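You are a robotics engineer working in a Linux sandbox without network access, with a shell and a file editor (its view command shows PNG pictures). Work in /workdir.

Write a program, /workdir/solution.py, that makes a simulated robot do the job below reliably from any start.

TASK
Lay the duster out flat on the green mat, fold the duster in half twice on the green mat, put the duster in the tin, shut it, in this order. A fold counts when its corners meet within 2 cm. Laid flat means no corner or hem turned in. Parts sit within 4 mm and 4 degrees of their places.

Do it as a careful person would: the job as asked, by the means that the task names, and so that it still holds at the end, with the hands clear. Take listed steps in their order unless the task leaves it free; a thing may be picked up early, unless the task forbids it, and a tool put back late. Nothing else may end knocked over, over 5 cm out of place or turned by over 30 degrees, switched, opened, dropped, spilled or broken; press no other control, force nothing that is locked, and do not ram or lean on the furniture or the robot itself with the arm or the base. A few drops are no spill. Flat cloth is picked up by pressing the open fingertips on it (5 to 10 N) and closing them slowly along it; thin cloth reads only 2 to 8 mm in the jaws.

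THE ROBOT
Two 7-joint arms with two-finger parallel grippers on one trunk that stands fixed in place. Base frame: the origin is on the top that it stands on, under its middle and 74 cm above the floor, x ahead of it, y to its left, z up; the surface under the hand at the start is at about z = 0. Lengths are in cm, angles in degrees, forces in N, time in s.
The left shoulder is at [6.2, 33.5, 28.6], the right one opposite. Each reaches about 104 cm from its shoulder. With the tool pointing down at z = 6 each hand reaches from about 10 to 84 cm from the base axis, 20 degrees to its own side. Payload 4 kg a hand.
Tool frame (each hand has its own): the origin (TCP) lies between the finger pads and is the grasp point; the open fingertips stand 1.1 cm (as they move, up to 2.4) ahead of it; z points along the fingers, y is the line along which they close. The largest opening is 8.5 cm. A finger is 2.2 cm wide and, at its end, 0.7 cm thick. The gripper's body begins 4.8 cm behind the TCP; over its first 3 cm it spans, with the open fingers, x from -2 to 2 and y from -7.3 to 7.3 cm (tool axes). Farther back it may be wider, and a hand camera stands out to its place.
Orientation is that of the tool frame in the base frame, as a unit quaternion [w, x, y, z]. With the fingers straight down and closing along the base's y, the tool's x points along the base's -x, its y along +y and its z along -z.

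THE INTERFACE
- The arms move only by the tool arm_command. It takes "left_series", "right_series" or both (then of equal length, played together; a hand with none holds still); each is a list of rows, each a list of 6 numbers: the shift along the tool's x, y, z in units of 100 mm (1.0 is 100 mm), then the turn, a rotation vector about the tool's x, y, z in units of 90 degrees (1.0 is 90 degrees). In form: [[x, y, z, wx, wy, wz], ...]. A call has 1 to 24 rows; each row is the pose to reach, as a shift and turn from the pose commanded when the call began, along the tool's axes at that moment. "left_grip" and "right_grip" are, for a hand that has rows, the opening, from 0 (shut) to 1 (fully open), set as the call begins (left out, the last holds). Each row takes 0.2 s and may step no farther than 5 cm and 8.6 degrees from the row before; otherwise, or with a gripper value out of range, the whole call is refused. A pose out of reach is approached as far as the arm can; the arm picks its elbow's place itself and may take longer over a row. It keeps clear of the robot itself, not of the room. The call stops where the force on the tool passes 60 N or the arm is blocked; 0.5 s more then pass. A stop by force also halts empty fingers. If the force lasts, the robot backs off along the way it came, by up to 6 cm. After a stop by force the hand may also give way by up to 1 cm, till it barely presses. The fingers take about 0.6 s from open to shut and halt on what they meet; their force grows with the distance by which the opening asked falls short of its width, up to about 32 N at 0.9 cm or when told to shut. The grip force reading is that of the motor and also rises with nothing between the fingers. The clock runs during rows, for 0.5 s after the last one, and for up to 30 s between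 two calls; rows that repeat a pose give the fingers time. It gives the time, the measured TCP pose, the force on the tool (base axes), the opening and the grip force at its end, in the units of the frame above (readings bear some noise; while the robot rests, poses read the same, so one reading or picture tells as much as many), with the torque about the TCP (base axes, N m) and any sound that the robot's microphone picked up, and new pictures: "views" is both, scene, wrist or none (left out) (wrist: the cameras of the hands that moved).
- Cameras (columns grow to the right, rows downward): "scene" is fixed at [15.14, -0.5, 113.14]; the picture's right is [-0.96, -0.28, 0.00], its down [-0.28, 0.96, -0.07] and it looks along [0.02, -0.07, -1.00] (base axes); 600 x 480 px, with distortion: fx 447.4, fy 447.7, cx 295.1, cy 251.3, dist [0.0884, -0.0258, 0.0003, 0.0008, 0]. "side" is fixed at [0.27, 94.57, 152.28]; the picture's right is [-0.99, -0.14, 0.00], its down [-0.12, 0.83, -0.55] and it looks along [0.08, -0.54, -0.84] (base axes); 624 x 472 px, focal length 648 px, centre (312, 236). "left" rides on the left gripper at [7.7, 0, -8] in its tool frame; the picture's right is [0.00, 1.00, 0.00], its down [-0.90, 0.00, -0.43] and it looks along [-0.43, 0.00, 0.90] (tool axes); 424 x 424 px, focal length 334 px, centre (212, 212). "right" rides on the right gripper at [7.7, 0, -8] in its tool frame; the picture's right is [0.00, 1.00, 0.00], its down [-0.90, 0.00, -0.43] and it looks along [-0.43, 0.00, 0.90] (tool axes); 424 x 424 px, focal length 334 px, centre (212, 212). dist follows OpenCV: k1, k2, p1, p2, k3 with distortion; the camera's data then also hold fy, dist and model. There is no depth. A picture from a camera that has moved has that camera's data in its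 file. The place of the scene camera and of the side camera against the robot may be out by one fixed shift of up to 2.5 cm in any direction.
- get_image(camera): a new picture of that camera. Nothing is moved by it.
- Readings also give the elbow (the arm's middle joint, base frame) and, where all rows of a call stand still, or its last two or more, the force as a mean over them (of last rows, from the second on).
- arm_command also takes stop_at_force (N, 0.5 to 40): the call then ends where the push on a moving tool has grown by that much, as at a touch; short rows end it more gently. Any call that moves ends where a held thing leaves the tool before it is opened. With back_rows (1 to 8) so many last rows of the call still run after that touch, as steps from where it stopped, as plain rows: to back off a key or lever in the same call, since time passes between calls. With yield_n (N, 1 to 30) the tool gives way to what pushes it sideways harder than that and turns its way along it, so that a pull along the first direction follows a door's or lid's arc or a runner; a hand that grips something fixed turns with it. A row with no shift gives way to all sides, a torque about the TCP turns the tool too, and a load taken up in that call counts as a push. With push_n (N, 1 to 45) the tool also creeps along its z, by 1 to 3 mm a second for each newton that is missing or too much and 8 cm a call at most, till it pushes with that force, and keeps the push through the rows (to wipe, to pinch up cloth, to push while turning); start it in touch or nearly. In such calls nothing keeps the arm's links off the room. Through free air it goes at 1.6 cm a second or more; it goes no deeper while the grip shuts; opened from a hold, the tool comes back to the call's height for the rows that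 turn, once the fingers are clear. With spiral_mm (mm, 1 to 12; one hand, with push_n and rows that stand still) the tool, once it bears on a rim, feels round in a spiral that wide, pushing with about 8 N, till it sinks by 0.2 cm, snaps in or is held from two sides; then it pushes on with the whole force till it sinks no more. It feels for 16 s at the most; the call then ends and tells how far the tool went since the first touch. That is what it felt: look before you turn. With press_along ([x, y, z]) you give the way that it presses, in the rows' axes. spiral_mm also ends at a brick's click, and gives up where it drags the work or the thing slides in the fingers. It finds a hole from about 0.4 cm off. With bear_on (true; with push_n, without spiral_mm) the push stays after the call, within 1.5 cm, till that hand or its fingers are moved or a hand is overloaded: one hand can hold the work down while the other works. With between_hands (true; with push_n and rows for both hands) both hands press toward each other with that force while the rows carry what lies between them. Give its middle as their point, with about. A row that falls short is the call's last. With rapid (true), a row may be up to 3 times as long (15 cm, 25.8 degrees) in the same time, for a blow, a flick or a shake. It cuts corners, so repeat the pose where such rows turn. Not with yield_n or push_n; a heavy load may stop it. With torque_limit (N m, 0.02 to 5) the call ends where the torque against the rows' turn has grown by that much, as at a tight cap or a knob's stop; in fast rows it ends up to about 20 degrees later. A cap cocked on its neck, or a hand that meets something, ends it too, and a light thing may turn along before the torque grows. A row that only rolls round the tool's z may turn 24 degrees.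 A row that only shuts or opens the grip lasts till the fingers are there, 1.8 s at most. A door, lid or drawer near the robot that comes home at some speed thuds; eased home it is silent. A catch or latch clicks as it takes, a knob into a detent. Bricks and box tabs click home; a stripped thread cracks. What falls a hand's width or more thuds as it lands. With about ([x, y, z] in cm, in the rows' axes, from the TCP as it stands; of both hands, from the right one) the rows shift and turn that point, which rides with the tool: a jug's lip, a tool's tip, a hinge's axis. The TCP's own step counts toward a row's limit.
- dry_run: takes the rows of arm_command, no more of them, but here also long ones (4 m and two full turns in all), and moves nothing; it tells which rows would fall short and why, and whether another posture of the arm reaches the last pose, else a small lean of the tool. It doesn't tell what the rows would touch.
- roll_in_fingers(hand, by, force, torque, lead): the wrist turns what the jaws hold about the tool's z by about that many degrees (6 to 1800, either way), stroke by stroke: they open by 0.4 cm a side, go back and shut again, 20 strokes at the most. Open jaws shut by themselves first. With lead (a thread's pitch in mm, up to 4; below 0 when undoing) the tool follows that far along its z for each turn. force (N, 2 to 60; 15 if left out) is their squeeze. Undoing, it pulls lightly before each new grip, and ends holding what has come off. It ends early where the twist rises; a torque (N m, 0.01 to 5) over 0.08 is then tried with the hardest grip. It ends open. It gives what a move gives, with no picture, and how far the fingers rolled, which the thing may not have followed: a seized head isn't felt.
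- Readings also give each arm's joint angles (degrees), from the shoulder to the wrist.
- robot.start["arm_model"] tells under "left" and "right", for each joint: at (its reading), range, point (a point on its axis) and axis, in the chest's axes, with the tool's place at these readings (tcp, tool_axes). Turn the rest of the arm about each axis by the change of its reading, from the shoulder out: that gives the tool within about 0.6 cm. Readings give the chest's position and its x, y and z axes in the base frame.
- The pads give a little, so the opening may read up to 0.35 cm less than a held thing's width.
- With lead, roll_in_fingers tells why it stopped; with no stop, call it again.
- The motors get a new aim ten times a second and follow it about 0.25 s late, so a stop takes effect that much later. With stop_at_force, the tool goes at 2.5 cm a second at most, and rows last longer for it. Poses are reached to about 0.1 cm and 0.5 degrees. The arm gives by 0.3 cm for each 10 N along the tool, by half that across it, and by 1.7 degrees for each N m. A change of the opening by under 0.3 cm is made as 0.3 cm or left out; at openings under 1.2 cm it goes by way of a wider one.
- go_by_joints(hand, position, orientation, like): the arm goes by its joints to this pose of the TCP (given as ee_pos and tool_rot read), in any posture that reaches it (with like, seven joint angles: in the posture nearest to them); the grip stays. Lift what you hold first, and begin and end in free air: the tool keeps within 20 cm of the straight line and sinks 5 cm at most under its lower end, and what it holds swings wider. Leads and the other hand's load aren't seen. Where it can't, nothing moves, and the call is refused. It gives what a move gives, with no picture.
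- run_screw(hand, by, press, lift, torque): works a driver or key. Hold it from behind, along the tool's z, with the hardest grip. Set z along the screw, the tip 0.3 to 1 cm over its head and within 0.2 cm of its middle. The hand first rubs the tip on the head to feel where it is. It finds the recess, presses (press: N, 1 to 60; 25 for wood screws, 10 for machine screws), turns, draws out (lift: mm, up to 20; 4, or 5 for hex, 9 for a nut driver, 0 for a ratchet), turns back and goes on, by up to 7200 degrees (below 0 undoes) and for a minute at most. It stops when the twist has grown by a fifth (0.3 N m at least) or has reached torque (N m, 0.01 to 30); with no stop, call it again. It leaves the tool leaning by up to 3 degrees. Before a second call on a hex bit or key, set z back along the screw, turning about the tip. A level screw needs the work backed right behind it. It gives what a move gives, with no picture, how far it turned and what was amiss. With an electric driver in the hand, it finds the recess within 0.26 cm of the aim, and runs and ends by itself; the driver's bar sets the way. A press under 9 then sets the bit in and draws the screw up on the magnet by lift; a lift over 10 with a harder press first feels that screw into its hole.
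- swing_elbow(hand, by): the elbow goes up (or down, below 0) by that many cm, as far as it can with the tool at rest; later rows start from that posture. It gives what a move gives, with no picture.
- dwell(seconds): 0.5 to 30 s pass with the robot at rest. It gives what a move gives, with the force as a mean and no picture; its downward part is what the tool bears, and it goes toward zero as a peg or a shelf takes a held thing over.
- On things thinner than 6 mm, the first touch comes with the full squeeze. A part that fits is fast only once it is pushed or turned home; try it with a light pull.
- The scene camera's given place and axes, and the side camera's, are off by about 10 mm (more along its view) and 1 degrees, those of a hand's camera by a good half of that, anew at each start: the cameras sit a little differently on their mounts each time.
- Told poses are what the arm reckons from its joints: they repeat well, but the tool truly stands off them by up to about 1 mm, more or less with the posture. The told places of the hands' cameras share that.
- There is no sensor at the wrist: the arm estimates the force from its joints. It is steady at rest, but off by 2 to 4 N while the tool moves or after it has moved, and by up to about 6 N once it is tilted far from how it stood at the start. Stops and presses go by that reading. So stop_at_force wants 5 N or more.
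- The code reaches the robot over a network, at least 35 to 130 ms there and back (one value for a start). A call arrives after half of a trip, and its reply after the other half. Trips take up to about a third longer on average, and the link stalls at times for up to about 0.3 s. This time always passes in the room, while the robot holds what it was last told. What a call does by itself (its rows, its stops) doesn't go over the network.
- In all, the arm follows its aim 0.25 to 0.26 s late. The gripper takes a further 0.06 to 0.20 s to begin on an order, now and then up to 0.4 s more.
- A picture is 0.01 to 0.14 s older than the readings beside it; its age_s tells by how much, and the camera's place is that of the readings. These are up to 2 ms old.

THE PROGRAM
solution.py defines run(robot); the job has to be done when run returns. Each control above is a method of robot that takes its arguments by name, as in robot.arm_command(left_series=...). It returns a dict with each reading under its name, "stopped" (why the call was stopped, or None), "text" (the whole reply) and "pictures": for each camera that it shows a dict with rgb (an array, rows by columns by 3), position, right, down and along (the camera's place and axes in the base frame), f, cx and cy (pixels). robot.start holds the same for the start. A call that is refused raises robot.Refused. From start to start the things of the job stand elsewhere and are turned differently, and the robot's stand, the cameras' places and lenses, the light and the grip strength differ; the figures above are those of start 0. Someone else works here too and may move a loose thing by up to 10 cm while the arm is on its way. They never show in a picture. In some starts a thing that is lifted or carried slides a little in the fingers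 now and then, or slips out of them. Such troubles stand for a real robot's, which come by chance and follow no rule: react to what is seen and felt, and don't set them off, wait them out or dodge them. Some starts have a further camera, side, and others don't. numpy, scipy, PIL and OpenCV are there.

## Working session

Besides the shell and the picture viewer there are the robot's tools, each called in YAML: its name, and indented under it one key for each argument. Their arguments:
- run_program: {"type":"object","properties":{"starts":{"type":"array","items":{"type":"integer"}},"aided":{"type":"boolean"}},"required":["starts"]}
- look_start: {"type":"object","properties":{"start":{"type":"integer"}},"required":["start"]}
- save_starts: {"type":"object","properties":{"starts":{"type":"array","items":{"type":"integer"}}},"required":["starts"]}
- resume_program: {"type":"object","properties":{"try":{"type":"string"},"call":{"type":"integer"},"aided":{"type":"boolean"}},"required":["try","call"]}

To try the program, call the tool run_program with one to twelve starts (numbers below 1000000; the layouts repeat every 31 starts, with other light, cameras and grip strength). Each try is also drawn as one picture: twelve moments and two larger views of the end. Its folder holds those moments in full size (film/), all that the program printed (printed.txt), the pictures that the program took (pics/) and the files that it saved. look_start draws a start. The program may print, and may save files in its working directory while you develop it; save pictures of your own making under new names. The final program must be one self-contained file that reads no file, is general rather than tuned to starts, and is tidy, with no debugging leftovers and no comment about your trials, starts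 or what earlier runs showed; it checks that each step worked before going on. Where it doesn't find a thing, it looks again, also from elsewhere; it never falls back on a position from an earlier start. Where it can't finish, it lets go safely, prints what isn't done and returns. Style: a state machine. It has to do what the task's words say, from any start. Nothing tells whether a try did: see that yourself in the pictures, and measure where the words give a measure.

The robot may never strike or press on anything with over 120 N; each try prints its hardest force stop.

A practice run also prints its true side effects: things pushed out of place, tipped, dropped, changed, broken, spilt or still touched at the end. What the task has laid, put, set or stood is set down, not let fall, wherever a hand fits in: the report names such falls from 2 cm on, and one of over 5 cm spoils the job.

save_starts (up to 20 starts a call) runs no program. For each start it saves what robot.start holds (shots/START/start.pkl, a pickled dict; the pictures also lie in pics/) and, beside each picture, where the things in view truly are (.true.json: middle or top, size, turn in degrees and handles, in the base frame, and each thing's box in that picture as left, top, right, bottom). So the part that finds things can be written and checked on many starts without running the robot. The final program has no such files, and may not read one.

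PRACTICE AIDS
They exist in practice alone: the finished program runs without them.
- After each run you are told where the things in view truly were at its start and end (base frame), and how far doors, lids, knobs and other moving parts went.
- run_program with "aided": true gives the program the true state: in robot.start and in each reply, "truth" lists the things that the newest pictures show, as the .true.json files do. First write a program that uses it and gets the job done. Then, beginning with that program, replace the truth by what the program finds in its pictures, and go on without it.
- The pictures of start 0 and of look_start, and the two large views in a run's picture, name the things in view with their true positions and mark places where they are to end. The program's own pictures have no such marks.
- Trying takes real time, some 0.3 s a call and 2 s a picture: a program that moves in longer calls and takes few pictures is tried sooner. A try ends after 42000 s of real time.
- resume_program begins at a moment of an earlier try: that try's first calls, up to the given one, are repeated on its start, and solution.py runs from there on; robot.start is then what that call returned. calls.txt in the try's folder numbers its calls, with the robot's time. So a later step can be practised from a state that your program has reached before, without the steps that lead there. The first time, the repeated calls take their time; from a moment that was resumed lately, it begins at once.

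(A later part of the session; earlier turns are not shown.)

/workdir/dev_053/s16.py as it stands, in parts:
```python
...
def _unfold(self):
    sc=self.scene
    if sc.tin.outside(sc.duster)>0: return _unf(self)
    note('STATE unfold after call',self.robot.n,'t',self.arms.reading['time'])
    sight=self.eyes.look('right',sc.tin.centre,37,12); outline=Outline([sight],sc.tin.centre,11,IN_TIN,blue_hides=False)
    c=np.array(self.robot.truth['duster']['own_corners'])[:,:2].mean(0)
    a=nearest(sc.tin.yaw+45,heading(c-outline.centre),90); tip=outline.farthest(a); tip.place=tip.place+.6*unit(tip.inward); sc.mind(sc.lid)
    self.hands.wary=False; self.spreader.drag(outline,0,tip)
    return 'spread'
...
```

```bash
cd /workdir; cat t62.py | head -40; python3 t62.py 053 2>&1 | cut -c1-230
```

```text
# corner offsets (top, 2nd, 3rd vs bottom; lateral, along) at each state from check_folds on
import sys,glob,re,ast,numpy as np
np.set_printoptions(precision=1,suppress=True,floatmode='fixed',sign=' ',linewidth=200)
def rows(d):
    st=None;order=None;pend=False;out=[];F=None;tag=''
    for l in open(d+'/log.txt'):
        if l.startswith('STATE'):
            st=l.split()[1]; pend=True
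            if st in('unfold',): order=None
        if l.startswith('>> E') or l.startswith('>> S'): tag+=' '+l[3:].strip()
        if l.startswith('== top_layer_lag'): tag+=' lag'+l.split('->')[1].strip()
        if l.startswith('    T'):
            T=np.array(ast.literal_eval(l[6:l.index(' top')]))
            if st=='spread': F=T; order=None
            if pend and st=='fold_twice' and order is None and F is not None:
                near=np.argsort(T[:,1])[:2]; far=np.argsort(T[:,1])[2:]
                order=[*near[np.argsort(F[near,1])],*far[np.argsort(F[far,1])][::-1]]
            if pend and order and st in('check_folds','check_tin','shut'): out.append((st,tag,T[order])); tag=''
            pend=False
    return out
if __name__=='__main__':
  for R in sys.argv[1:]:
    for d in sorted(glob.glob(f'runs/{R}_start*')):
        for st,tag,T in rows(d):
            if st=='check_folds': ax=np.eye(2)
            else:
                import pickle; t=pickle.load(open(sorted(glob.glob(d+'/state*.pk'))[-1],'rb'))['rects']['tin']; v=T[:,:2].mean(0)-t['centre']; a=np.degrees(np.arctan2(v[1],v[0]))-135; y=np.radians(a+(t['yaw']-a+45)%90-45); ax=np.array([[np.cos(y),np.sin(y)],[-np.sin(y),np.cos(y)]])
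            o=(T[:3,:2]-T[3,:2])@ax.T
            print(d[5:8],d[14:],st[-5:],'%.1f'%np.linalg.norm(T[:,None]-T,axis=-1).max(),'along',o[:,1],'lat',o[:,0],'z',T[:,2],tag)
053 1087 folds 1.1 along [ 0.3  0.9 -0.2] lat [ 0.0  0.2  0.1] z [ 0.7  0.4  0.5  0.3]  S 1 19.0
053 1087 k_tin 1.3 along [ 0.0  0.8  0.3] lat [ 0.2  0.9 -0.3] z [ 1.0  1.0  0.9  0.7] 
053 1087 shut 1.3 along [ 0.0  0.8  0.3] lat [ 0.2  0.9 -0.3] z [ 1.0  1.0  0.9  0.7] 
053 1088 folds 1.2 along [-0.4  0.6 -0.2] lat [-0.4 -0.7  0.1] z [ 1.1  0.5  0.5  0.3]  S 1 12.0
053 1092 folds 0.9 along [-0.1  0.5 -0.2] lat [-0.5 -0.7 -0.1] z [ 0.7  0.5  0.5  0.3]  S 0 12.0
053 1092 k_tin 1.5 along [-1.2  0.3 -0.3] lat [-0.5 -0.4 -0.5] z [ 0.8  0.8  0.6  0.5] 
053 1092 shut 1.5 along [-1.2  0.3 -0.3] lat [-0.5 -0.4 -0.5] z [ 0.8  0.8  0.6  0.5] 
053 1093 folds 0.9 along [-0.5  0.0 -0.6] lat [-0.4  0.4  0.1] z [ 1.1  1.0  0.7  0.4]  S 0 19.0
053 1093 k_tin 2.5 along [-2.4 -0.5 -1.0] lat [-0.4  1.1 -0.3] z [ 1.5  1.9  1.2  0.9] 
053 1093 shut 2.5 along [-2.4 -0.5 -1.0] lat [-0.4  1.1 -0.3] z [ 1.5  1.9  1.2  0.9] 
053 1097 folds 1.1 along [ 0.2  0.8 -0.3] lat [-0.1  0.0 -0.1] z [ 1.2  0.6  0.4  0.3]  S 1 12.0
053 1097 k_tin 1.4 along [ 0.4  1.0 -0.1] lat [ 0.5  0.6 -0.2] z [ 1.4  1.0  0.6  0.5] 
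053 1097 shut 1.4 along [ 0.4  1.0 -0.1] lat [ 0.5  0.6 -0.2] z [ 1.4  1.0  0.6  0.5] 
053 1097 shut 1.4 along [ 0.4  1.0 -0.1] lat [ 0.5  0.6 -0.2] z [ 1.4  1.0  0.6  0.5] 
053 1097 k_tin 1.4 along [ 0.4  1.0 -0.1] lat [ 0.5  0.6 -0.2] z [ 1.4  1.0  0.6  0.5] 
053 1097 shut 1.4 along [ 0.4  1.0 -0.1] lat [ 0.5  0.6 -0.2] z [ 1.4  1.0  0.6  0.5] 
053 1097 k_tin 1.4 along [ 0.4  1.0 -0.1] lat [ 0.5  0.6 -0.2] z [ 1.4  1.0  0.6  0.5] 
053 1097 shut 1.4 along [ 0.4  1.0 -0.1] lat [ 0.5  0.6 -0.2] z [ 1.4  1.0  0.6  0.5] 
053 1098 folds 1.4 along [-0.4  0.0 -0.5] lat [ 0.1  0.3  0.0] z [ 1.6  1.2  0.6  0.3]  S 1 19.0
053 1098 k_tin 1.6 along [-0.9  0.3  0.2] lat [-0.2  0.5  0.1] z [ 1.8  1.9  1.0  0.5] 
053 1098 shut 1.6 along [-0.9  0.3  0.2] lat [-0.2  0.5  0.1] z [ 1.8  1.9  1.0  0.5] 
053 1102 folds 3.8 along [-0.7 -3.0 -0.5] lat [-0.1  2.3 -0.1] z [ 1.0  1.0  0.5  0.3]  S 0 19.0
053 1103 folds 7.3 along [ 6.0  7.1 -0.2] lat [-0.1  0.7  0.1] z [ 2.8  0.5  0.8  0.6]  S 0 12.0
053 1107 folds 2.8 along [ 1.7  2.3  0.9] lat [-1.4 -1.5 -1.4] z [ 1.5  0.8  0.6  0.5]  S 1 19.0
053 1107 k_tin 2.4 along [ 1.2  2.1  1.5] lat [-1.2 -1.0 -1.5] z [ 1.7  1.3  1.1  0.7] 
053 1107 shut 2.4 along [ 1.2  2.1  1.5] lat [-1.2 -1.0 -1.5] z [ 1.7  1.3  1.1  0.7] 
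053 1107 k_tin 2.4 along [ 1.2  2.1  1.5] lat [-1.2 -1.0 -1.5] z [ 1.7  1.3  1.1  0.7] 
053 1113 folds 1.2 along [-0.4  0.1 -0.4] lat [ 0.0 -0.2  0.0] z [ 1.4  0.8  0.6  0.3]  S 0 19.0
053 1113 k_tin 1.4 along [-1.0  0.3 -0.2] lat [-0.6  0.1 -0.1] z [ 1.0  0.9  0.7  0.5] 
053 1113 shut 1.4 along [-1.0  0.3 -0.2] lat [-0.6  0.1 -0.1] z [ 1.0  0.9  0.7  0.5] 
053 1113 k_tin 1.4 along [-1.1  0.2 -0.3] lat [-0.5  0.1 -0.1] z [ 1.0  0.9  0.7  0.5] 
053 1113 shut 1.4 along [-1.1  0.2 -0.3] lat [-0.5  0.1 -0.1] z [ 1.0  0.9  0.7  0.5] 
053 1114 folds 0.9 along [-0.6 -0.3 -0.4] lat [-0.4 -0.4 -0.1] z [ 0.8  0.6  0.4  0.3]  S 0 12.0
053 1114 k_tin 6.3 along [-4.9 -3.8 -3.7] lat [-3.9 -3.5 -3.1] z [ 0.7  0.6  0.5  0.7] 
053 1114 shut 6.3 along [-4.9 -3.8 -3.7] lat [-3.9 -3.5 -3.1] z [ 0.7  0.6  0.5  0.7] 
```

```bash
cd /workdir; for s in 1087 1088 1092 1093 1097 1098 1102 1103 1107 1113 1114; do echo "== $s"; grep -h "^STATE\|^PRINT\|>> S \|>> rub_out\|>> start_over\|>> straighten" runs/053_start$s/log.txt | sed -e 's/STATE //; s/ after call /@/; s/ t / /' | cut -c1-60 | tr '\n' ';' | sed 's/spread@/s@/g' | cut -c1-1100; echo; done
```

```text
== 1087
>> S 1 19.0;find_things@0 0.0;make_room@21 57.9;make_room@30 74.9;s@32 77.6;s@52 120.5;s@87 204.3;s@98 236.7;fold_once@100 240.4;fold_twice@127 291.8;check_folds@172 381.9;put_back@175 386.3;put_back@185 411.6;stow@187 414.3;check_tin@212 464.4;shut@214 467.1;check_lid@225 493.3;

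== 1088
>> S 1 12.0;find_things@0 0.0;make_room@21 59.0;make_room@31 79.2;s@33 81.9;s@52 124.3;s@87 194.6;>> rub_out [. Tip([13.0, -2.7] 417 q0.48) [11.7, -3.3] False;s@108 236.1;s@117 253.1;fold_once@123 266.4;fold_twice@151 322.6;check_folds@196 416.6;>> start_over [. unfold];unfold@198 421.2;s@215 454.4;s@247 513.1;PRINT ENOUGH;

== 1092
>> S 0 12.0;find_things@0 0.0;make_room@22 57.6;make_room@31 75.5;s@33 78.2;s@53 122.9;s@88 194.9;s@101 230.2;fold_once@105 238.9;fold_twice@132 290.5;check_folds@177 385.2;put_back@179 388.4;put_back@188 406.4;stow@190 409.2;check_tin@215 457.6;shut@217 460.3;check_lid@228 483.1;

== 1093
>> S 0 19.0;find_things@0 0.0;make_room@22 58.0;make_room@31 77.2;s@33 80.4;s@53 123.9;s@88 200.7;s@99 229.9;fold_once@101 233.5;fold_twice@128 283.2;check_folds@173 374.3;put_back@175 377.4;put_back@181 389.9;put_back@192 408.8;stow@194 411.4;check_tin@219 458.4;shut@221 460.6;check_lid@232 481.7;

== 1097
>> S 1 12.0;find_things@0 0.0;make_room@21 58.1;make_room@30 74.7;s@32 77.4;s@51 125.0;s@86 208.5;s@98 238.7;fold_once@100 242.4;fold_twice@128 293.8;check_folds@175 382.2;put_back@178 387.5;put_back@188 410.9;stow@190 413.4;check_tin@215 461.9;shut@217 464.5;PRINT shut: the lid's knob does not come into the fingers;shut@227 481.6;check_lid@237 497.7;check_tin@241 505.5;shut@243 510.4;check_lid@251 524.8;check_tin@256 533.7;shut@258 538.3;check_lid@268 556.6;

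== 1098
>> S 1 19.0;find_things@0 0.0;make_room@21 57.0;make_room@30 74.2;s@32 76.9;s@63 134.2;s@98 212.0;s@109 235.5;>> rub_out [. Tip([9.1, 24.1] 326 q0.79) [7.1, 23.5] False];s@128 270.7;s@137 287.2;fold_once@139 290.9;fold_twice@166 341.9;check_folds@211 436.6;put_back@213 439.7;put_back@219 452.5;put_back@230 470.9;stow@232 473.6;check_tin@257 522.8;shut@259 525.4;check_lid@270 546.5;

== 1102
>> S 0 19.0;find_things@0 0.0;make_room@21 58.8;make_room@31 81.8;s@33 86.1;s@53 132.3;s@88 210.8;s@99 241.0;>> rub_out [. Tip([-0.1, 25.4] 334 q0.90) [-1.6, 24.7] False;s@117 272.7;>> rub_out [. Tip([-1.9, 24.9] 337 q0.92) [-3.3, 24.0] True];s@147 342.8;>> rub_out [. Tip([-1.9, 23.6] 338 q0.00) [-4.7, 24.1] False;s@175 409.0;s@188 433.7;fold_once@195 450.6;fold_twice@222 502.6;check_folds@267 597.3;put_back@269 600.6;put_back@280 626.9;stow@282 630.2;PRINT ENOUGH;

== 1103
>> S 0 12.0;find_things@0 0.0;make_room@21 58.5;make_room@30 76.2;s@32 79.1;s@52 125.2;s@89 206.1;s@101 237.6;fold_once@105 246.5;fold_twice@132 299.1;check_folds@177 391.1;>> start_over [. unfold];unfold@180 395.2;s@198 442.1;s@231 507.1;PRINT ENOUGH;

== 1107
>> S 1 19.0;find_things@0 0.0;make_room@21 57.5;make_room@31 76.7;s@33 79.3;s@53 122.0;s@88 202.1;>> rub_out [. Tip([38.0, 5.0] 509 q0.14) [39.7, 3.5] False];s@108 240.6;>> rub_out [. Tip([39.3, 2.8] 508 q0.10) [40.8, 2.3] True];s@126 269.9;>> rub_out [. Tip([40.6, 2.5] 509 q0.15) [42.1, 2.0] False];s@144 296.9;s@154 319.0;fold_once@158 327.2;fold_twice@186 380.9;check_folds@233 472.1;put_back@236 477.3;put_back@246 500.8;stow@248 503.0;check_tin@273 551.0;shut@275 553.6;check_lid@284 572.8;check_tin@289 582.1;PRINT ENOUGH;

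== 1113
>> S 0 19.0;find_things@0 0.0;make_room@21 55.8;make_room@30 74.4;s@32 77.2;s@52 122.6;s@87 204.2;s@97 226.5;s@106 245.7;fold_once@108 249.0;fold_twice@135 300.5;check_folds@180 391.6;put_back@183 395.2;put_back@193 421.0;stow@195 423.6;check_tin@220 472.9;shut@222 475.3;check_lid@233 500.5;check_tin@237 507.4;shut@239 511.2;check_lid@249 532.5;

== 1114
>> S 0 12.0;find_things@0 0.0;make_room@21 56.7;make_room@30 73.7;s@32 76.3;s@53 120.3;s@88 197.2;s@99 225.4;fold_once@101 229.4;fold_twice@128 278.0;check_folds@173 367.9;put_back@177 383.4;put_back@186 402.4;stow@188 405.1;check_tin@213 453.5;shut@215 455.7;check_lid@226 480.3;
```

```bash
cd /workdir; for s in 1113 1107 1097; do echo "=========== $s"; awk '/^STATE shut/{n++} n>=1' runs/053_start$s/log.txt | grep -v "^    T\|margin" | cut -c1-175 | sed -e 's/ q \[.*//' | head -95; done
```

```text
=========== 1113
STATE shut after call 222 t 475.3
223 arm_ t=478.2 real=2045 {'right_grip': 1.0}  
    r [32.92, -31.87, 23.21] F [-0.5, 0.4, 0.0] w 8.53 0.0
224 arm_ t=479.0 real=2046 {'views': 'wrist'}  
    r [32.96, -31.79, 23.2] F [-0.5, 0.2, 0.0] w 8.53 0.0
    B tin [43.1, -3.3, 2.5] -29.0 0
    B tin lid [36.4, -35.2, 1.8] -154.0 0
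== follow [R([36.38, -35.18] 26.4 [18.5, 18.5] t1.5) [.]] -> 1.00
225 arm_ t=481.1 real=2049 {'right_grip': 0.6588235294117647}  
    r [36.33, -35.27, 7.94] F [-0.7, 0.3, 0.3] w 5.62 0.0
226 arm_ t=483.2 real=2052 {'stop_at_force': 7}  
    r [36.42, -35.19, 4.08] F [-0.4, 1.0, 0.5] w 5.62 0.0
227 arm_ t=484.6 real=2055 {'right_grip': 0.0}  
    r [36.42, -35.19, 4.11] F [-0.8, 0.9, 0.8] w 2.84 35.6
228 arm_ t=488.8 real=2062 {}  
    r [43.01, -3.22, 10.11] F [-2.0, 0.6, -2.2] w 2.81 35.3
229 arm_ t=490.2 real=2067 {'stop_at_force': 6} stopped in row 5 (right hand): the force on the tool changed by as much as was asked; the commanded pose now l 
    r [43.1, -3.3, 9.09] F [-0.6, -0.8, -0.6] w 2.81 35.8
230 arm_ t=493.8 real=2075 {}  
    r [36.29, -35.21, 11.36] F [0.3, -0.2, -1.0] w 2.81 35.5
231 arm_ t=497.9 real=2082 {'stop_at_force': 9} stopped in row 18 (right hand): the force on the tool changed by as much as was asked; the commanded pose now  
    r [36.41, -35.16, 4.09] F [-1.3, 0.8, 1.3] w 2.81 36.0
232 arm_ t=499.3 real=2085 {'right_grip': 0.6588235294117647}  
    r [36.41, -35.15, 4.09] F [-1.0, 0.3, 1.6] w 5.62 0.1
233 arm_ t=500.5 real=2086 {}  
    r [36.31, -35.1, 12.13] F [-0.1, 0.5, 0.2] w 5.62 0.1
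== put_lid_on [. .] -> False
STATE check_lid after call 233 t 500.5
234 arm_ t=503.3 real=2090 {'right_grip': 1.0}  
    r [36.02, -15.64, 45.88] F [-0.3, -0.5, -1.0] w 8.53 0.1
235 arm_ t=504.1 real=2091 {'views': 'wrist'}  
    r [36.03, -15.63, 45.84] F [-0.2, -0.4, -0.6] w 8.53 0.0
    B tin [43.1, -3.3, 2.5] -29.0 0
    B tin lid [36.4, -35.2, 1.8] -157.0 0
== knob_in [. [39.7, -19.2] 28] -> [36.7, -33.9]
236 arm_ t=506.6 real=2095 {'right_grip': 1.0}  
    r [33.12, -30.48, 21.8] F [-0.5, 0.5, -0.1] w 8.53 0.2
237 arm_ t=507.4 real=2096 {'views': 'wrist'}  
    r [33.21, -30.44, 21.87] F [-0.5, 0.7, -0.1] w 8.53 0.0
    B tin [43.1, -3.3, 2.5] -29.0 0
    B tin lid [36.4, -35.2, 1.8] -157.0 0
== knob_in [. [36.7, -33.9] 9] -> [36.5, -35.0]
== find_knob [.] -> [36.5, -35.0]
STATE check_tin after call 237 t 507.4
238 arm_ t=510.4 real=2100 {'right_grip': 1.0}  
    r [39.57, 0.09, 26.75] F [-0.3, -0.3, 0.2] w 8.53 0.0
239 arm_ t=511.2 real=2101 {'views': 'wrist'}  
    r [39.55, 0.1, 26.72] F [-0.3, -0.6, 0.2] w 8.53 0.1
    B tin [43.1, -3.3, 2.5] -29.0 0
    B tin lid [36.4, -35.2, 1.8] -157.0 0
== follow [R([43.02, -3.28] 61.3 [18.3, 18.3] t5.0) [.]] -> 1.00
== lies_in_tin [. R([43.02, -3.28] 61.3 [18.3, 18.3] t5.0)] -> True
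STATE shut after call 239 t 511.2
240 arm_ t=514.8 real=2106 {'right_grip': 1.0}  
    r [32.97, -31.39, 23.38] F [-0.4, 0.3, 0.3] w 8.53 0.0
241 arm_ t=515.6 real=2107 {'views': 'wrist'}  
    r [32.97, -31.39, 23.37] F [-0.5, 0.4, 0.4] w 8.53 0.1
    B tin [43.1, -3.3, 2.5] -29.0 0
    B tin lid [36.4, -35.2, 1.8] -157.0 0
== follow [R([36.41, -35.14] 23.1 [18.5, 18.5] t1.5) [.]] -> 1.00
242 arm_ t=518.4 real=2111 {'right_grip': 0.6588235294117647}  
    r [36.32, -35.26, 7.96] F [-0.5, -0.2, 1.3] w 5.62 0.1
243 arm_ t=520.6 real=2114 {'stop_at_force': 7}  
    r [36.4, -35.09, 4.03] F [-0.3, -0.4, 0.7] w 5.62 0.1
244 arm_ t=521.8 real=2116 {'right_grip': 0.0}  
    r [36.41, -35.09, 4.03] F [0.1, 0.3, 1.3] w 2.81 36.1
245 arm_ t=525.8 real=2125 {}  
    r [43.15, -3.3, 10.14] F [-0.8, -0.3, -1.1] w 2.81 36.2
246 arm_ t=527.6 real=2129 {'stop_at_force': 6} stopped in row 6 (right hand): the force on the tool changed by as much as was asked; the commanded pose now l 
    r [43.1, -3.35, 8.34] F [-0.9, 0.3, 0.5] w 2.81 36.0
247 arm_ t=528.8 real=2133 {'push_n': 8.9}  
    r [43.13, -3.32, 8.34] F [-2.5, -0.9, 6.8] M [0.04, -0.06, 0.31] w 2.81 36.2
248 arm_ t=530.6 real=2136 {'right_grip': 0.6588235294117647}  
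    r [43.12, -3.33, 8.33] F [-0.7, 0.9, 0.2] w 5.62 0.0
249 arm_ t=532.5 real=2138 {}  
    r [43.16, -3.3, 15.79] F [-0.5, 1.2, 0.0] w 5.62 0.2
== put_lid_on [. .] -> True
STATE check_lid after call 249 t 532.5
250 arm_ t=535.3 real=2141 {'right_grip': 1.0}  
    r [34.51, -19.25, 45.97] F [0.3, 0.7, -0.1] w 8.53 0.1
251 arm_ t=536.1 real=2143 {'views': 'wrist'}  
    r [34.55, -19.23, 45.88] F [0.1, 0.9, 0.0] w 8.53 0.1
    B tin [43.1, -3.3, 2.5] -29.0 0
    B tin lid [43.2, -3.3, 6.1] -120.0 0
== knob_in [. [39.7, -19.2] 28] -> [42.8, -3.1]
252 arm_ t=539.2 real=2147 {'right_grip': 1.0}  
    r [37.94, -3.19, 21.94] F [0.0, 0.1, -0.6] w 8.53 0.0
253 arm_ t=540.0 real=2148 {'views': 'wrist'}  
    r [37.94, -3.18, 21.94] F [-0.1, 0.0, -0.6] w 8.53 0.0
    B tin [43.1, -3.3, 2.5] -29.0 0
    B tin lid [43.2, -3.3, 6.1] -120.0 0
== knob_in [. [42.8, -3.1] 9] -> [43.2, -3.3]
== find_knob [.] -> [43.2, -3.3]
=========== 1107
STATE shut after call 275 t 553.6
276 go_b t=561.4 real=2316 {'hand': 'right', 'position': [30.124699937329595, -43.981940077554825, 23.348903930105084]}  
    r [30.12, -43.96, 23.33] F [-0.8, 1.3, 1.4] w 8.53 0.0
277 arm_ t=562.2 real=2316 {'right_grip': 1.0}  
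    r [30.13, -43.94, 23.32] F [-0.6, 1.4, 0.8] w 8.53 0.1
278 arm_ t=563.0 real=2318 {'views': 'wrist'}  
    r [30.12, -43.94, 23.33] F [-0.5, 1.5, 0.8] w 8.53 0.0
    B tin [36.9, -13.7, 2.5] 95.0 0
    B tin lid [34.8, -42.9, 1.8] 176.0 0
== follow [R([34.84, -42.81] 86.0 [18.3, 18.3] t1.5) [.]] -> 1.00
279 arm_ t=565.0 real=2320 {'right_grip': 0.6588235294117647}  
    r [34.91, -42.81, 7.99] F [0.0, 1.0, 0.2] w 5.64 0.1
280 arm_ t=567.2 real=2322 {'stop_at_force': 7}  
    r [34.75, -42.76, 4.06] F [0.0, -0.1, 0.8] w 5.64 0.1
281 arm_ t=568.6 real=2325 {'right_grip': 0.0}  
    r [34.78, -42.79, 4.06] F [-0.5, 0.9, 0.6] w 2.86 42.6
282 arm_ t=570.2 real=2327 {} stopped in row 6 (right hand): the held thing left the tool; the commanded pose is now the measured one 
    r [35.3, -36.15, 10.22] F [0.1, -0.4, -0.2] w 0.0 33.4
283 arm_ t=571.6 real=2329 {'right_grip': 0.6588235294117647}  
    r [35.3, -36.12, 10.2] F [-0.3, 0.2, -0.1] w 5.64 0.0
284 arm_ t=572.8 real=2330 {}  
    r [35.32, -36.15, 18.26] F [0.1, 1.2, -0.4] w 5.64 0.1
== put_lid_on [. .] -> False
STATE check_lid after call 284 t 572.8
285 arm_ t=575.2 real=2333 {'right_grip': 1.0}  
    r [30.8, -29.63, 45.87] F [-0.7, 0.9, -0.1] w 8.53 0.1
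286 arm_ t=576.0 real=2334 {'views': 'wrist'}  
    r [30.85, -29.65, 45.81] F [-0.7, 0.7, -0.2] w 8.53 0.1
    B tin [36.9, -13.7, 2.5] 95.0 0
    B tin lid [34.9, -40.6, 1.8] 175.0 0
== knob_in [. [35.8, -28.3] 28] -> [35.0, -39.7]
287 go_b t=580.5 real=2339 {'hand': 'right', 'position': [30.749066401677062, -42.13309083201006, 21.848903930105084]}  
    r [30.7, -42.12, 21.8] F [-0.3, 1.0, 0.1] w 8.53 0.1
288 arm_ t=581.3 real=2340 {'right_grip': 1.0}  
    r [30.81, -42.17, 21.92] F [-1.5, -0.1, 1.4] w 8.53 0.1
289 arm_ t=582.1 real=2342 {'views': 'wrist'}  
    r [30.81, -42.17, 21.91] F [-1.5, 0.0, 1.3] w 8.53 0.1
    B tin [36.9, -13.7, 2.5] 95.0 0
    B tin lid [34.9, -40.6, 1.8] 175.0 0
== knob_in [. [35.0, -39.7] 9] -> [34.9, -40.4]
== find_knob [.] -> [34.9, -40.4]
STATE check_tin after call 289 t 582.1
290 go_b t=587.7 real=2348 {'hand': 'right', 'position': [32.557428034478264, -16.183360104291282, 26.848903930105084]}  
    r [32.58, -16.15, 26.83] F [-0.4, 0.1, -1.0] w 8.53 0.0
291 arm_ t=588.5 real=2349 {'right_grip': 1.0}  
    r [32.51, -16.25, 26.78] F [-0.9, 0.7, 0.2] w 8.53 0.1
292 arm_ t=589.3 real=2350 {'views': 'wrist'}  
    r [32.49, -16.23, 26.92] F [-0.2, 0.2, 0.7] w 8.53 0.1
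    B tin [36.9, -13.7, 2.5] 95.0 0
    B tin lid [34.9, -40.6, 1.8] 175.0 0
== follow [R([36.88, -13.71] 5.1 [18.4, 18.4] t5.0) [.]] -> 1.00
== lies_in_tin [. R([36.88, -13.71] 5.1 [18.4, 18.4] t5.0)] -> True
PRINT ENOUGH
=========== 1097
STATE shut after call 217 t 464.5
218 go_b t=469.8 real=1981 {'hand': 'right', 'position': [33.4629474643894, -40.37086491771968, 23.348903930105084]}  
    r [33.51, -40.4, 23.35] F [0.1, 0.6, 1.4] w 8.51 0.1
219 arm_ t=470.6 real=1983 {'right_grip': 1.0}  
    r [33.41, -40.4, 23.33] F [0.1, 0.1, 1.2] w 8.51 0.0
220 arm_ t=471.3 real=1984 {'views': 'wrist'}  
    r [33.42, -40.4, 23.32] F [0.1, 0.2, 1.3] w 8.51 0.0
    B tin [46.6, -12.6, 2.5] 16.0 0
    B tin lid [38.1, -39.3, 1.8] 62.0 0
== follow [R([38.16, -39.27] 61.6 [18.4, 18.4] t1.5) [.]] -> 1.00
221 arm_ t=473.4 real=1987 {'right_grip': 0.6588235294117647}  
    r [38.19, -39.22, 8.01] F [-0.1, -1.0, 0.2] w 5.63 0.1
222 arm_ t=475.8 real=1990 {'stop_at_force': 7}  
    r [38.16, -39.28, 4.02] F [-1.0, 0.0, 1.2] w 5.63 0.0
223 arm_ t=477.4 real=1993 {'right_grip': 0.0}  
    r [38.15, -39.3, 4.03] F [-1.7, 0.3, 0.6] w 0.0 31.1
224 arm_ t=478.9 real=1995 {'right_grip': 0.6588235294117647}  
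    r [38.14, -39.3, 4.02] F [-1.7, 0.4, 0.6] w 5.63 0.0
225 arm_ t=480.1 real=1997 {}  
    r [38.17, -39.3, 12.03] F [-1.2, 0.0, -1.2] w 5.63 0.1
PRINT shut: the lid's knob does not come into the fingers
>> clear_empty_hands [.]
226 arm_ t=480.9 real=1998 {'left_grip': 0.29411764705882354}  
    l [20.11, 62.02, 33.34] F [1.2, -0.6, -0.3] w 2.44 0.1
227 arm_ t=481.6 real=1999 {'right_grip': 0.6623529411764706}  
    r [38.16, -39.32, 12.0] F [-1.2, 0.0, -1.0] w 5.63 0.0
>> trail_out [.]
>> set_down [.]
STATE shut after call 227 t 481.6
228 arm_ t=483.1 real=2001 {'right_grip': 1.0}  
    r [33.4, -40.45, 23.41] F [-0.3, 0.5, 0.3] w 8.51 0.0
229 arm_ t=483.9 real=2003 {'views': 'wrist'}  
    r [33.43, -40.48, 23.37] F [-0.6, 0.3, 0.6] w 8.51 0.1
    B tin [46.6, -12.6, 2.5] 16.0 0
    B tin lid [43.6, -46.3, 1.8] 62.0 0
== follow [R([43.57, -46.11] 61.9 [18.4, 18.4] t1.5) [.]] -> 1.00
230 arm_ t=486.2 real=2006 {'right_grip': 1.0}  
    r [38.77, -47.33, 23.36] F [-1.7, 0.0, 2.2] w 8.51 0.0
231 arm_ t=487.0 real=2008 {'views': 'wrist'}  
    r [38.77, -47.34, 23.36] F [-1.7, 0.0, 2.2] w 8.51 0.1
    B tin [46.6, -12.6, 2.5] 16.0 0
    B tin lid [43.6, -46.3, 1.8] 62.0 0
== follow [R([43.7, -46.26] 61.9 [18.4, 18.4] t1.5) [.]] -> 1.00
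232 arm_ t=489.0 real=2011 {'right_grip': 0.6588235294117647}  
    r [43.73, -46.27, 7.97] F [-0.1, -0.5, -0.3] w 5.63 0.2
233 arm_ t=491.2 real=2014 {'stop_at_force': 7}  
    r [43.58, -46.3, 4.01] F [0.1, -0.7, 1.6] w 5.6 0.1
234 arm_ t=493.1 real=2018 {'right_grip': 0.0}  
    r [43.58, -46.3, 4.02] F [-0.3, -0.7, 1.6] w 2.83 39.2
235 arm_ t=494.4 real=2020 {} stopped in row 5 (right hand): the held thing left the tool; the commanded pose is now the measured one 
    r [43.88, -43.28, 10.12] F [-1.8, -1.9, -0.3] w 0.0 31.8
236 arm_ t=495.8 real=2023 {'right_grip': 0.6588235294117647}  
    r [43.88, -43.27, 10.12] F [-1.9, -1.9, -0.2] w 5.63 0.0
237 arm_ t=497.7 real=2025 {}  
    r [43.93, -43.39, 18.05] F [-0.6, -1.5, -0.2] w 5.63 0.1
== put_lid_on [. .] -> False
STATE check_lid after call 237 t 497.7
238 arm_ t=500.1 real=2028 {'right_grip': 1.0}  
    r [40.03, -30.61, 45.88] F [0.9, -1.3, -0.2] w 8.51 0.0
239 arm_ t=500.9 real=2029 {'views': 'wrist'}  
    r [40.04, -30.65, 45.8] F [0.8, -1.3, -0.2] w 8.51 0.0
    B tin [46.6, -12.6, 2.5] 16.0 0
    B tin lid [43.8, -46.3, 1.8] 62.0 0
== knob_in [. [45.2, -29.4] 28] -> [43.9, -45.0]
240 arm_ t=504.0 real=2033 {'right_grip': 1.0}  
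    r [39.37, -46.19, 22.02] F [-1.0, 0.0, 0.5] w 8.51 0.1
241 arm_ t=505.5 real=2035 {'views': 'wrist'}  
    r [39.29, -46.32, 21.93] F [-1.2, 0.3, 0.3] w 8.51 0.0
    B tin [46.6, -12.6, 2.5] 16.0 0
    B tin lid [43.8, -46.3, 1.8] 62.0 0
== knob_in [. [43.9, -45.0] 9] -> [43.9, -46.1]
== find_knob [.] -> [43.9, -46.1]
STATE check_tin after call 241 t 505.5
242 arm_ t=508.9 real=2039 {'right_grip': 1.0}  
    r [41.91, -13.86, 26.91] F [-0.2, -2.1, -0.9] w 8.51 0.0
243 arm_ t=510.4 real=2041 {'views': 'wrist'}  
    r [41.82, -13.78, 26.91] F [0.2, -2.1, -1.0] w 8.51 0.0
    B tin [46.6, -12.6, 2.5] 16.0 0
    B tin lid [43.8, -46.3, 1.8] 62.0 0
== follow [R([46.64, -12.49] 15.6 [18.4, 18.4] t5.0) [.]] -> 1.00
== lies_in_tin [. R([46.64, -12.49] 15.6 [18.4, 18.4] t5.0)] -> True
STATE shut after call 243 t 510.4
244 arm_ t=513.3 real=2045 {'right_grip': 1.0}  
    r [39.09, -47.45, 23.31] F [-0.3, -0.8, 1.5] w 8.51 0.0
245 arm_ t=514.0 real=2047 {'views': 'wrist'}  
    r [39.1, -47.45, 23.31] F [-0.8, 0.1, 1.5] w 8.51 0.1
    B tin [46.6, -12.6, 2.5] 16.0 0
    B tin lid [43.8, -46.3, 1.8] 62.0 0
== follow [R([43.94, -46.24] 62.3 [18.4, 18.4] t1.5) [.]] -> 1.00
246 arm_ t=516.1 real=2049 {'right_grip': 0.6588235294117647}  
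    r [43.99, -46.2, 7.89] F [-0.8, -1.6, 1.9] w 5.63 0.1
247 arm_ t=518.2 real=2052 {'stop_at_force': 7}  
    r [43.81, -46.26, 4.03] F [-1.7, -1.1, 0.5] w 5.6 0.0
248 arm_ t=519.6 real=2055 {'right_grip': 0.0}  
    r [43.84, -46.26, 4.06] F [-1.7, -1.0, 0.7] w 2.83 38.2
```

```bash
cd /workdir; cat dev/scene.py dev/eyes.py; for d in runs/052_start*; do echo $d $(grep -c "^STATE check_lid" $d/log.txt); done | tr '\n' ' '
```

```text
# ---------------------------------------------------------------- the things

PARK = {"left": pose((20, 62), 31, 60), "right": pose((46, -36), 24, 0)}
ROOM = [Rect((115, 0), 0, (100, 400), 200), Rect((0, -111), 0, (400, 100), 200), Rect((50, 92), 0, (28, 100), 32)]
SEARCH = np.array([(36, -20), (42, 4), (30, -40), (18, -14), (24, 18)], float)
TIN_SIDE, TIN_HEIGHT, TIN_WALL = 18.6, 5.0, 0.5
LID_HEIGHT, IN_TIN = 1.5, 1.0


class Scene:
    """Finds the things and keeps where they were last seen."""

    def __init__(self, arms, eyes):
        self.arms, self.eyes = arms, eyes
        self.mat = self.tin = self.lid = self.duster = None
        self.mind()

    def mind(self, *boxes):
        """Sets which boxes the arms keep clear of, besides the room."""
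        self.arms.boxes = ROOM + list(boxes)

    def park(self, hand):
        if dist(self.arms.where(hand)[:3], PARK[hand][:3]) > 2:
            self.arms.travel(hand, unwound(hand, PARK[hand]))

    def overview(self, colour, least):
        """A colour's largest patch on the work top, from the fixed camera, if need be with the arms aside."""
        for aside in ((), HANDS):
            for hand in aside:
                self.park(hand)
            chart = Chart([self.eyes.snap("scene")], colour, (25, -10), 48, 0.5).keep_largest(2.0)
            if chart.area > least:
                return chart
        return None

    def find_mat(self):
        """Finds the mat, and by it how the hand cameras sit on their mounts."""
        seen = self.overview("green", 700)
        if seen is None:
            raise Trouble("the mat is not in sight")
        rough = bounding(seen.rim, 0.2)
        corner = max(rough.corners(), key=lambda c: c[0] - c[1])
        near = corner + (rough.centre - corner) * 0.35
        views = {"left": ((near, 32, 8, -140), (near, 26, 8, 50), (rough.centre, 56, 18, -40)),
                 "right": ((rough.centre, 56, 18, 70), (near, 26, 8, -30), (near, 32, 8, 170))}
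        sights = []
        for hand, places in views.items():
            self.park(OTHER[hand])
            sights += [(hand, self.eyes.look(hand, *place)) for place in places]
        wide = Chart([sights[2][1], sights[3][1]], "green", rough.centre, 35, 0.4).keep_largest(1.5)
        if wide.area < 700:
            raise Trouble("the mat is not in sight")
        mat, fixes = calibrate(sights, bounding(wide.rim, 0.2))
        self.mat = mat.facing(0)
        self.eyes.fixes.update(fixes)

    def find_boxes(self):
        """Finds the tin and its lid, from as many places as that takes."""
        self.park("left")
        sights = []
        for place in SEARCH:
            sights.append(self.eyes.look("right", place, 62, 20))
            found = {knob: square for square, knob in find_squares(sights, TIN_SIDE, (30, -15), 45, 0.45)}
            if len(found) == 2:
                self.tin, self.lid = fit_box(sights, found[False], TIN_HEIGHT)[0], fit_box(sights, found[True], LID_HEIGHT)[0]
                return self.mind(self.tin, self.lid)
        raise Trouble("the tin and its lid are not both in sight")

    def measure(self, box):
        """Looks closely at a box that was seen before, and follows it if it has been moved."""
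        self.park("left")
        for turn in (None, None, 120):
            sight = self.eyes.look("right", box.centre, 32 + box.top, 12, turn and self.arms.where("right")[3] + turn)
            before = box.centre
            if self.follow(box, [sight]) > 0.6 and dist(box.centre, before) < 4:
                return sight
        self.find_boxes()
        raise Trouble("the tin or its lid was not where it had been")

    def find_knob(self):
        """The place of the lid's knob, however the lid lies, as seen from straight above."""
        self.park("left")
        for place in ((self.tin.centre + self.lid.centre) / 2, self.tin.centre, self.lid.centre, *SEARCH):
            for height, reach in ((56, 28), (32, 9)):
                place = place if place is None else knob_in(self.eyes.look("right", place, height, reach / 2), place, reach)
            if place is not None:
                return place
        raise Trouble("the lid is not in sight")

    @staticmethod
    def follow(box, sights):
        """Fits a box's place to sights; gives the share of its outline that they bear out."""
        guesses = [box] + [square for square, _ in find_squares(sights, TIN_SIDE, box.centre, 13, 0.15)[:1]]
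        fit, share = max((fit_box(sights, guess, box.top) for guess in guesses), key=lambda f: f[1])
        if share > 0.25:
            box.centre, box.yaw = fit.centre, nearest(fit.yaw, box.yaw, 90)
        return share

    def find_duster(self):
        """The duster's outline, from as many places as it takes to see nearly all of it."""
        if self.duster is None:
            seen = self.overview("yellow", 40)
            self.duster = SEARCH[0] if seen is None else seen.rim.mean(0)
        hand = "left" if self.duster[1] < -8 and self.duster[0] < 25 else "right"
        self.park(OTHER[hand])
        sights, places = [], list(SEARCH)
        while len(sights) < 3 and places:
            yaw = self.arms.where(hand)[3] + 110 if sights else None
            sights.append(self.eyes.look(hand, self.duster, 48, 16, yaw))
            outline = Outline(sights, self.duster, 30)
            if outline.area < 60:
                sights, self.duster = [], places.pop(0)
                continue
            self.duster = outline.centre
            if outline.open.mean() > 0.95:
                break
        if not sights:
            self.duster = None
            raise Trouble("the duster is not in sight")
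        return outline

    def support(self, xy):
        """The height of what cloth lies on at a place."""
        return self.lid.top if self.lid.outside(xy) < 1 else IN_TIN if self.tin.outside(xy) < -TIN_WALL else 0.0


# ---------------------------------------------------------------- looking

class Eyes:
    """Takes pictures, from wherever a thing can be seen best."""

    def __init__(self, robot, arms):
        self.robot, self.arms = robot, arms
        self.gains = {name: white_gains(p["rgb"]) for name, p in robot.start["pictures"].items()}
        self.fixes = {name: np.zeros(6) for name in self.gains}

    def hiding(self, but=None):
        """Balls round the robot's parts, except for one hand."""
        parts = [FIXED_BALLS]
        for hand in HANDS:
            centres, radii = self.arms.balls(hand)
            first = len(HAND_BALLS) if hand == but else 0
            parts.append((centres[0, first:], radii[first:]))
        return np.vstack([c for c, _ in parts]), np.hstack([r for _, r in parts])

    def snap(self, camera, close=False):
        if camera in HANDS:
            self.arms.hold([camera], 1, views="wrist")
            picture, opening = self.arms.reading["pictures"][camera], self.arms.width(camera)
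        else:
            picture, opening = self.robot.get_image(camera=camera)["pictures"][camera], None
        return Sight(picture, self.gains[camera], self.fixes[camera], ((), ()) if close else self.hiding(camera), opening)

    def viewpoint(self, hand, xy, height, reach, yaw=None):
        """The pose from which a hand's camera best sees a round place on the table."""
        poses = np.array([pose((0, 0), 0, y, lean, y) for y in range(0, 360, 15) for lean in (-32, -20, -8, 4, 16)])
        tcp, rot = frames(poses)
        eye, aim = tcp + rot @ CAMERA_PLACE, rot @ CAMERA_AIM
        wanted = np.r_[xy[:2], 0] + aim * height / aim[:, 2:]
        poses[:, :3] = wanted - eye
        poses = unwound(hand, poses)
        ring = np.array([np.r_[xy[:2] + reach * unit(a), 0] for a in range(0, 360, 30)])
        other = self.arms.balls(OTHER[hand])
        centres, radii = np.vstack([FIXED_BALLS[0], other[0][0]]), np.r_[FIXED_BALLS[1], other[1]]
        hidden = [np.mean([(rod_distance(centres, e, p) < radii).any() for p in ring]) for e in wanted]
        here = self.arms.where(hand)
        turn = abs(poses[:, 3] - here[3]) / 150 if yaw is None else abs(nearest(poses[:, 3], yaw) - yaw) / 30
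        cost = (2 * np.maximum(SAFE_GAP + 1 - room_for(hand, poses, self.arms.boxes, other), 0) + turn
                + 3 * np.array(hidden) + np.degrees(np.arccos(-aim[:, 2])) / 20
                + np.maximum(abs(posture(hand, poses)[0][:, 6]) - 130, 0) / 10)
        return poses[cost.argmin()]

    def look(self, hand, xy, height, reach=10.0, yaw=None):
        self.arms.travel(hand, self.viewpoint(hand, xy, height, reach, yaw), grip={hand: FULL_OPENING})
        return self.snap(hand)
runs/052_start1023 1 runs/052_start1027 1 runs/052_start1028 1 runs/052_start1032 1 runs/052_start1033 1 runs/052_start1037 1 runs/052_start1038 0 runs/052_start1042 1 runs/052_start1043 1 runs/052_start1047 1 runs/052_start1048 1 runs/052_start1053 1 
```

```bash
cd /workdir; ls runs/053_start1097 | head -30 | tr '\n' ' '; echo; tail -5 runs/053_start1097/printed.txt | cut -c1-300; cat st.py | head -40; cat dev/spy.py dev/x3.py
```

```text
calls.txt film film.png log.txt pics printed.txt r000.pkl r002.pkl r004.pkl r007.pkl r009.pkl r014.pkl r016.pkl r019.pkl r021.pkl r023.pkl r032.pkl r033.pkl r038.pkl r040.pkl r055.pkl r058.pkl r069.pkl r078.pkl r079.pkl r081.pkl r083.pkl r084.pkl r085.pkl r086.pkl 
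shut: the lid's knob does not come into the fingers
# st.py SIZE COLS run[:from-to] ...: top-down picture at each find_duster, labelled with what followed
from off import *
import pickle,os
size,cols=int(sys.argv[1]),int(sys.argv[2]); cx,cy,reach=map(float,os.environ.get('A','20,14,27').split(',')); ims=[]
for run in sys.argv[3:]:
    lo,hi=0,9999
    if ':' in run: run,r=run.split(':'); lo,hi=map(int,r.split('-'))
    st=pickle.load(open(sorted(glob.glob(f'runs/{run}/state*.pk'))[-1],'rb')); items=[]; n=0; pics=[]; last=None
    for l in open(f'runs/{run}/log.txt'):
        m=re.match(r'(\d+) \w+ t=',l)
        if m:
            n=int(m[1])
            if "'wrist'" in l: pics.append(n)
        if l.startswith('STATE'): pics=[]
        if l.startswith('== find_duster'): last=[pics[-1],[],re.search(r'Outline\((a\S+)',l)[1]]; items.append(last)
        if last and re.match(r'>> (drag|lay|tug|\w+)|STATE (fold|check|stow|put)|PRINT',l) and l.split()[1] not in('take','trail','stretch','release','let_go','move_tin'): last[1].append(l.split()[1][:8] if l[0]!='P' else '!')
    for n,acts,area in items:
        if not lo<=n<=hi: continue
        d=ld(run,n); r=R0(); r.start=d; a=Arms(r); c=[k for k in d['pictures'] if k in HANDS][0]; p=d['pictures'][c]
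        s=Sight(p,st['gains'][c],st['fixes'][c],((),()),a.width(c)); s.rgb=p['rgb']; t={t['name']:t for t in d.get('truth',[])}.get('duster')
        o=Outline([s],(cx,cy) if not t or t['centre'][1]>-8 else t['centre'][:2],reach); o.rim=o.rim[:0]
        ims.append(draw(s,o,t and np.array(t['own_corners']),f"{run[9:]}.{n} {t and t['lies_open']} {area} {' '.join(acts)}",size))
    if os.environ.get('R'):
        while len(ims)%cols: ims.append(0*ims[0])
show(ims,cols)


import pickle as _pk, time as _tm
class Spy:
    def __init__(s,r):
        s._r=r; s.start=r.start; s.Refused=r.Refused; s.n=0; s.t0=_tm.time(); s.f=open('log.txt','w'); s.truth={}; s._keep(r.start)
    def note(s,*a): s.f.write(' '.join(map(str,a))+'\n'); s.f.flush()
    def _keep(s,r):
        for t in r.get('truth',[]) or []: s.truth[t['name']]=t if 'centre' in t else s.truth.get(t['name'],t)
        if r.get('pictures'):
            d=dict(r); d['pictures']={c:dict(p,rgb=cv2.imencode('.png',p['rgb'])[1]) for c,p in r['pictures'].items()}
            _pk.dump(d,open(f'r{s.n:03d}.pkl','wb'))
            for t in r.get('truth',[]) or []:
                if t['name'][:3]=='tin' and 'centre' in t: s.note('    B',t['name'],t['centre'],t['yaw'],t['tilt'])
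                if t['name']=='duster': s.note('    T',t['own_corners'],'top',t['top_z'],'open',t['lies_open'],{k:v for k,v in t.items() if k not in('name','own_corners','top_z','lies_open','corners','box','centre')} or '')
    def __getattr__(s,name):
        def f(**k):
            s.n+=1
            try: r=getattr(s._r,name)(**k)
            except s.Refused as e: s.note(s.n,name,'REFUSED',e); raise
            o={a:b for a,b in k.items() if not a.endswith('series') and a not in('press_along','orientation','like') and b!='none'}
            s.note(s.n,name[:4],f"t={r.get('time')} real={_tm.time()-s.t0:.0f}",o,(r.get('stopped') or '')[:110], r['text'][:300] if name=='dry_run' else [l for l in r['text'].split('\n') if 'reach' in l or not l.startswith(('time','left','right','chest')) and 'stopped' not in l] or '')
            for h in HANDS:
                if (h+'_series' in k or k.get('hand')==h) and h+'_ee_pos' in r:
                    s.note('   ',h[0],r[h+'_ee_pos'],'F',r[h+'_wrist_force'],*(('M',r[h+'_wrist_torque']) if 'push_n' in k else ()),'w',r[h+'_grip_width'],r[h+'_finger_force'],'q',[round(x) for x in r[h+'_joint angles']],'e',[round(x) for x in r[h+'_elbow']])
            s._keep(r)
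            return r
        return f

import os, sys, traceback, builtins
ROBOT=None; VIEWS=not os.environ.get('V')
def startno(): return int(os.getcwd().split('start')[-1])
def note(*a): ROBOT.note(*a)
def print(*a): builtins.print(*a); note('PRINT',*a)
def fmt(v):
    if isinstance(v,Rect): return f'R({v.centre.round(2).tolist()} {v.yaw:.1f} {v.size.round(1).tolist()} t{v.top:.1f})'
    if isinstance(v,Tip): return f'Tip({v.place.round(1).tolist()} {v.inward:.0f} q{v.quality:.2f})'
    if isinstance(v,Outline): return f'Outline(a{v.area/784:.3f} open{v.open.mean() if len(v.open) else 0:.2f} {fmt(v.tips)})'
    if isinstance(v,Pair): return f'Pair(c{v.cost:.1f} along{v.along:.0f} {fmt(v.tips)} {fmt(v.poses)})'
    if isinstance(v,np.ndarray): return str(v.round(1).tolist())
    if isinstance(v,(list,tuple)): return '['+' '.join(fmt(x) for x in v)+']'
    if isinstance(v,dict): return '{'+' '.join(f'{k}:{fmt(x)}' for k,x in v.items())+'}'
    if isinstance(v,(float,np.floating)): return f'{v:.2f}'
    if isinstance(v,(str,int,bool,np.bool_,type(None))): return str(v)
    return '.'
def watch(owner,name,before=False):
    f=globals()[name] if owner is None else getattr(owner,name)
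    def g(*a,**k):
        if before: note('>>',name,fmt([x for x in a if not isinstance(x,Outline)]))
        r=f(*a,**k)
        if not before: note('==',name,fmt([x for x in a if not isinstance(x,Outline)]),'->',fmt(r))
        return r
    if owner is None: globals()[name]=g
    else: setattr(owner,name,staticmethod(g) if isinstance(owner.__dict__[name],staticmethod) else g)
_play=Arms.play
def play(self,rows,*a,**k):
    m=self.margin(rows)
    if len(m)>6 or m.min()<1: self.robot.note('  margin',m.min().round(1),'at',m.argmin(),'of',len(m),{h:np.round(r[-1]).tolist() for h,r in rows.items()})
    if m.min()<0.5 and os.environ.get('V'):
        for i in range(len(m)):
            if m[i]<0.5: builtins.print(self.robot.n+1,i,m[i].round(1),[(h[0],rows[h][i].round().astype(int).tolist(),float(clearance(h,rows[h][i],self.boxes).round(1)[0]),int(joint_margin(h,rows[h][i])[0])) for h in rows])
    if (len(rows)==2 or LIMIT.get('look') and self.holds(next(iter(rows)))) and not a and 'views' not in k and 'push_n' not in k and VIEWS: k['views']='both'
    return _play(self,rows,*a,**k)
Arms.play=play
def dump(job,state):
    sc=job.scene
    _pk.dump(dict(state=state,gains=job.eyes.gains,fixes=job.eyes.fixes,shut=job.arms.shut,duster=sc.duster,
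        rects={k:getattr(sc,k) and vars(getattr(sc,k)) for k in('mat','tin','lid')},
        home=job.tin_home and vars(job.tin_home),job={k:v for k,v in vars(job).items() if isinstance(v,(int,bool))}),open(f'state{job.robot.n:03d}.pk','wb'))
def load(job,path):
    d=_pk.load(open(path,'rb')); sc=job.scene
    job.eyes.gains,job.eyes.fixes,job.arms.shut,sc.duster=d['gains'],d['fixes'],d['shut'],d['duster']
    for k,v in d['rects'].items(): setattr(sc,k,v and Rect(**v))
    vars(job).update(d['job']); job.tin_home=d['home'] and Rect(**d['home']); sc.mind(sc.tin,sc.lid); dump(job,d['state']); return d['state']
class Enough(BaseException): pass
LIMIT=dict(t=900,real=4500)
def staged(name):
    f=getattr(Job,name)
    def g(self):
        if self.arms.reading['time']-self.robot.start['time']>LIMIT['t'] or _tm.time()-self.robot.t0>LIMIT['real']: raise Enough
        note('STATE',name,'after call',self.robot.n,'t',self.arms.reading['time']); dump(self,name)
        if os.environ.get('V'): builtins.print('STATE',name,self.robot.n,self.arms.reading['time'])
        return f(self)
    setattr(Job,name,g)
for _n in sum(STEPS.values(),()): staged(_n)
for _o,_n in ((Outline,'misfit'),(Outline,'flaws'),(Outline,'differs'),(Scene,'follow'),(Scene,'find_duster'),(Spreader,'plan_lay'),(Hands,'hover'),(Arms,'pinch'),
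              (None,'free_place'),(None,'lies_in_tin'),(None,'put_lid_on'),(Scene,'find_knob'),(None,'knob_in'),(None,'resting_place')): watch(_o,_n)
for _o,_n in ((Spreader,'drag'),(Spreader,'lay'),(Spreader,'tug'),(Spreader,'smooth'),(Spreader,'place'),(Spreader,'trail'),(Pair,'take'),(Pair,'stretch'),(Pair,'release'),(Hands,'take'),(Hands,'scoop'),(None,'move_tin'),(None,'take_lid_off'),(Job,'clear_empty_hands'),(Job,'trail_out'),(Job,'set_down'),(Arms,'retreat')): watch(_o,_n,True)
def begin(robot):
    global ROBOT
    ROBOT=Spy(robot); return Job(ROBOT)
def guarded(f,*a):
    try: f(*a)
    except Enough: print('ENOUGH')
    except Exception: print(traceback.format_exc())
def run(robot): guarded(begin(robot).run)
```

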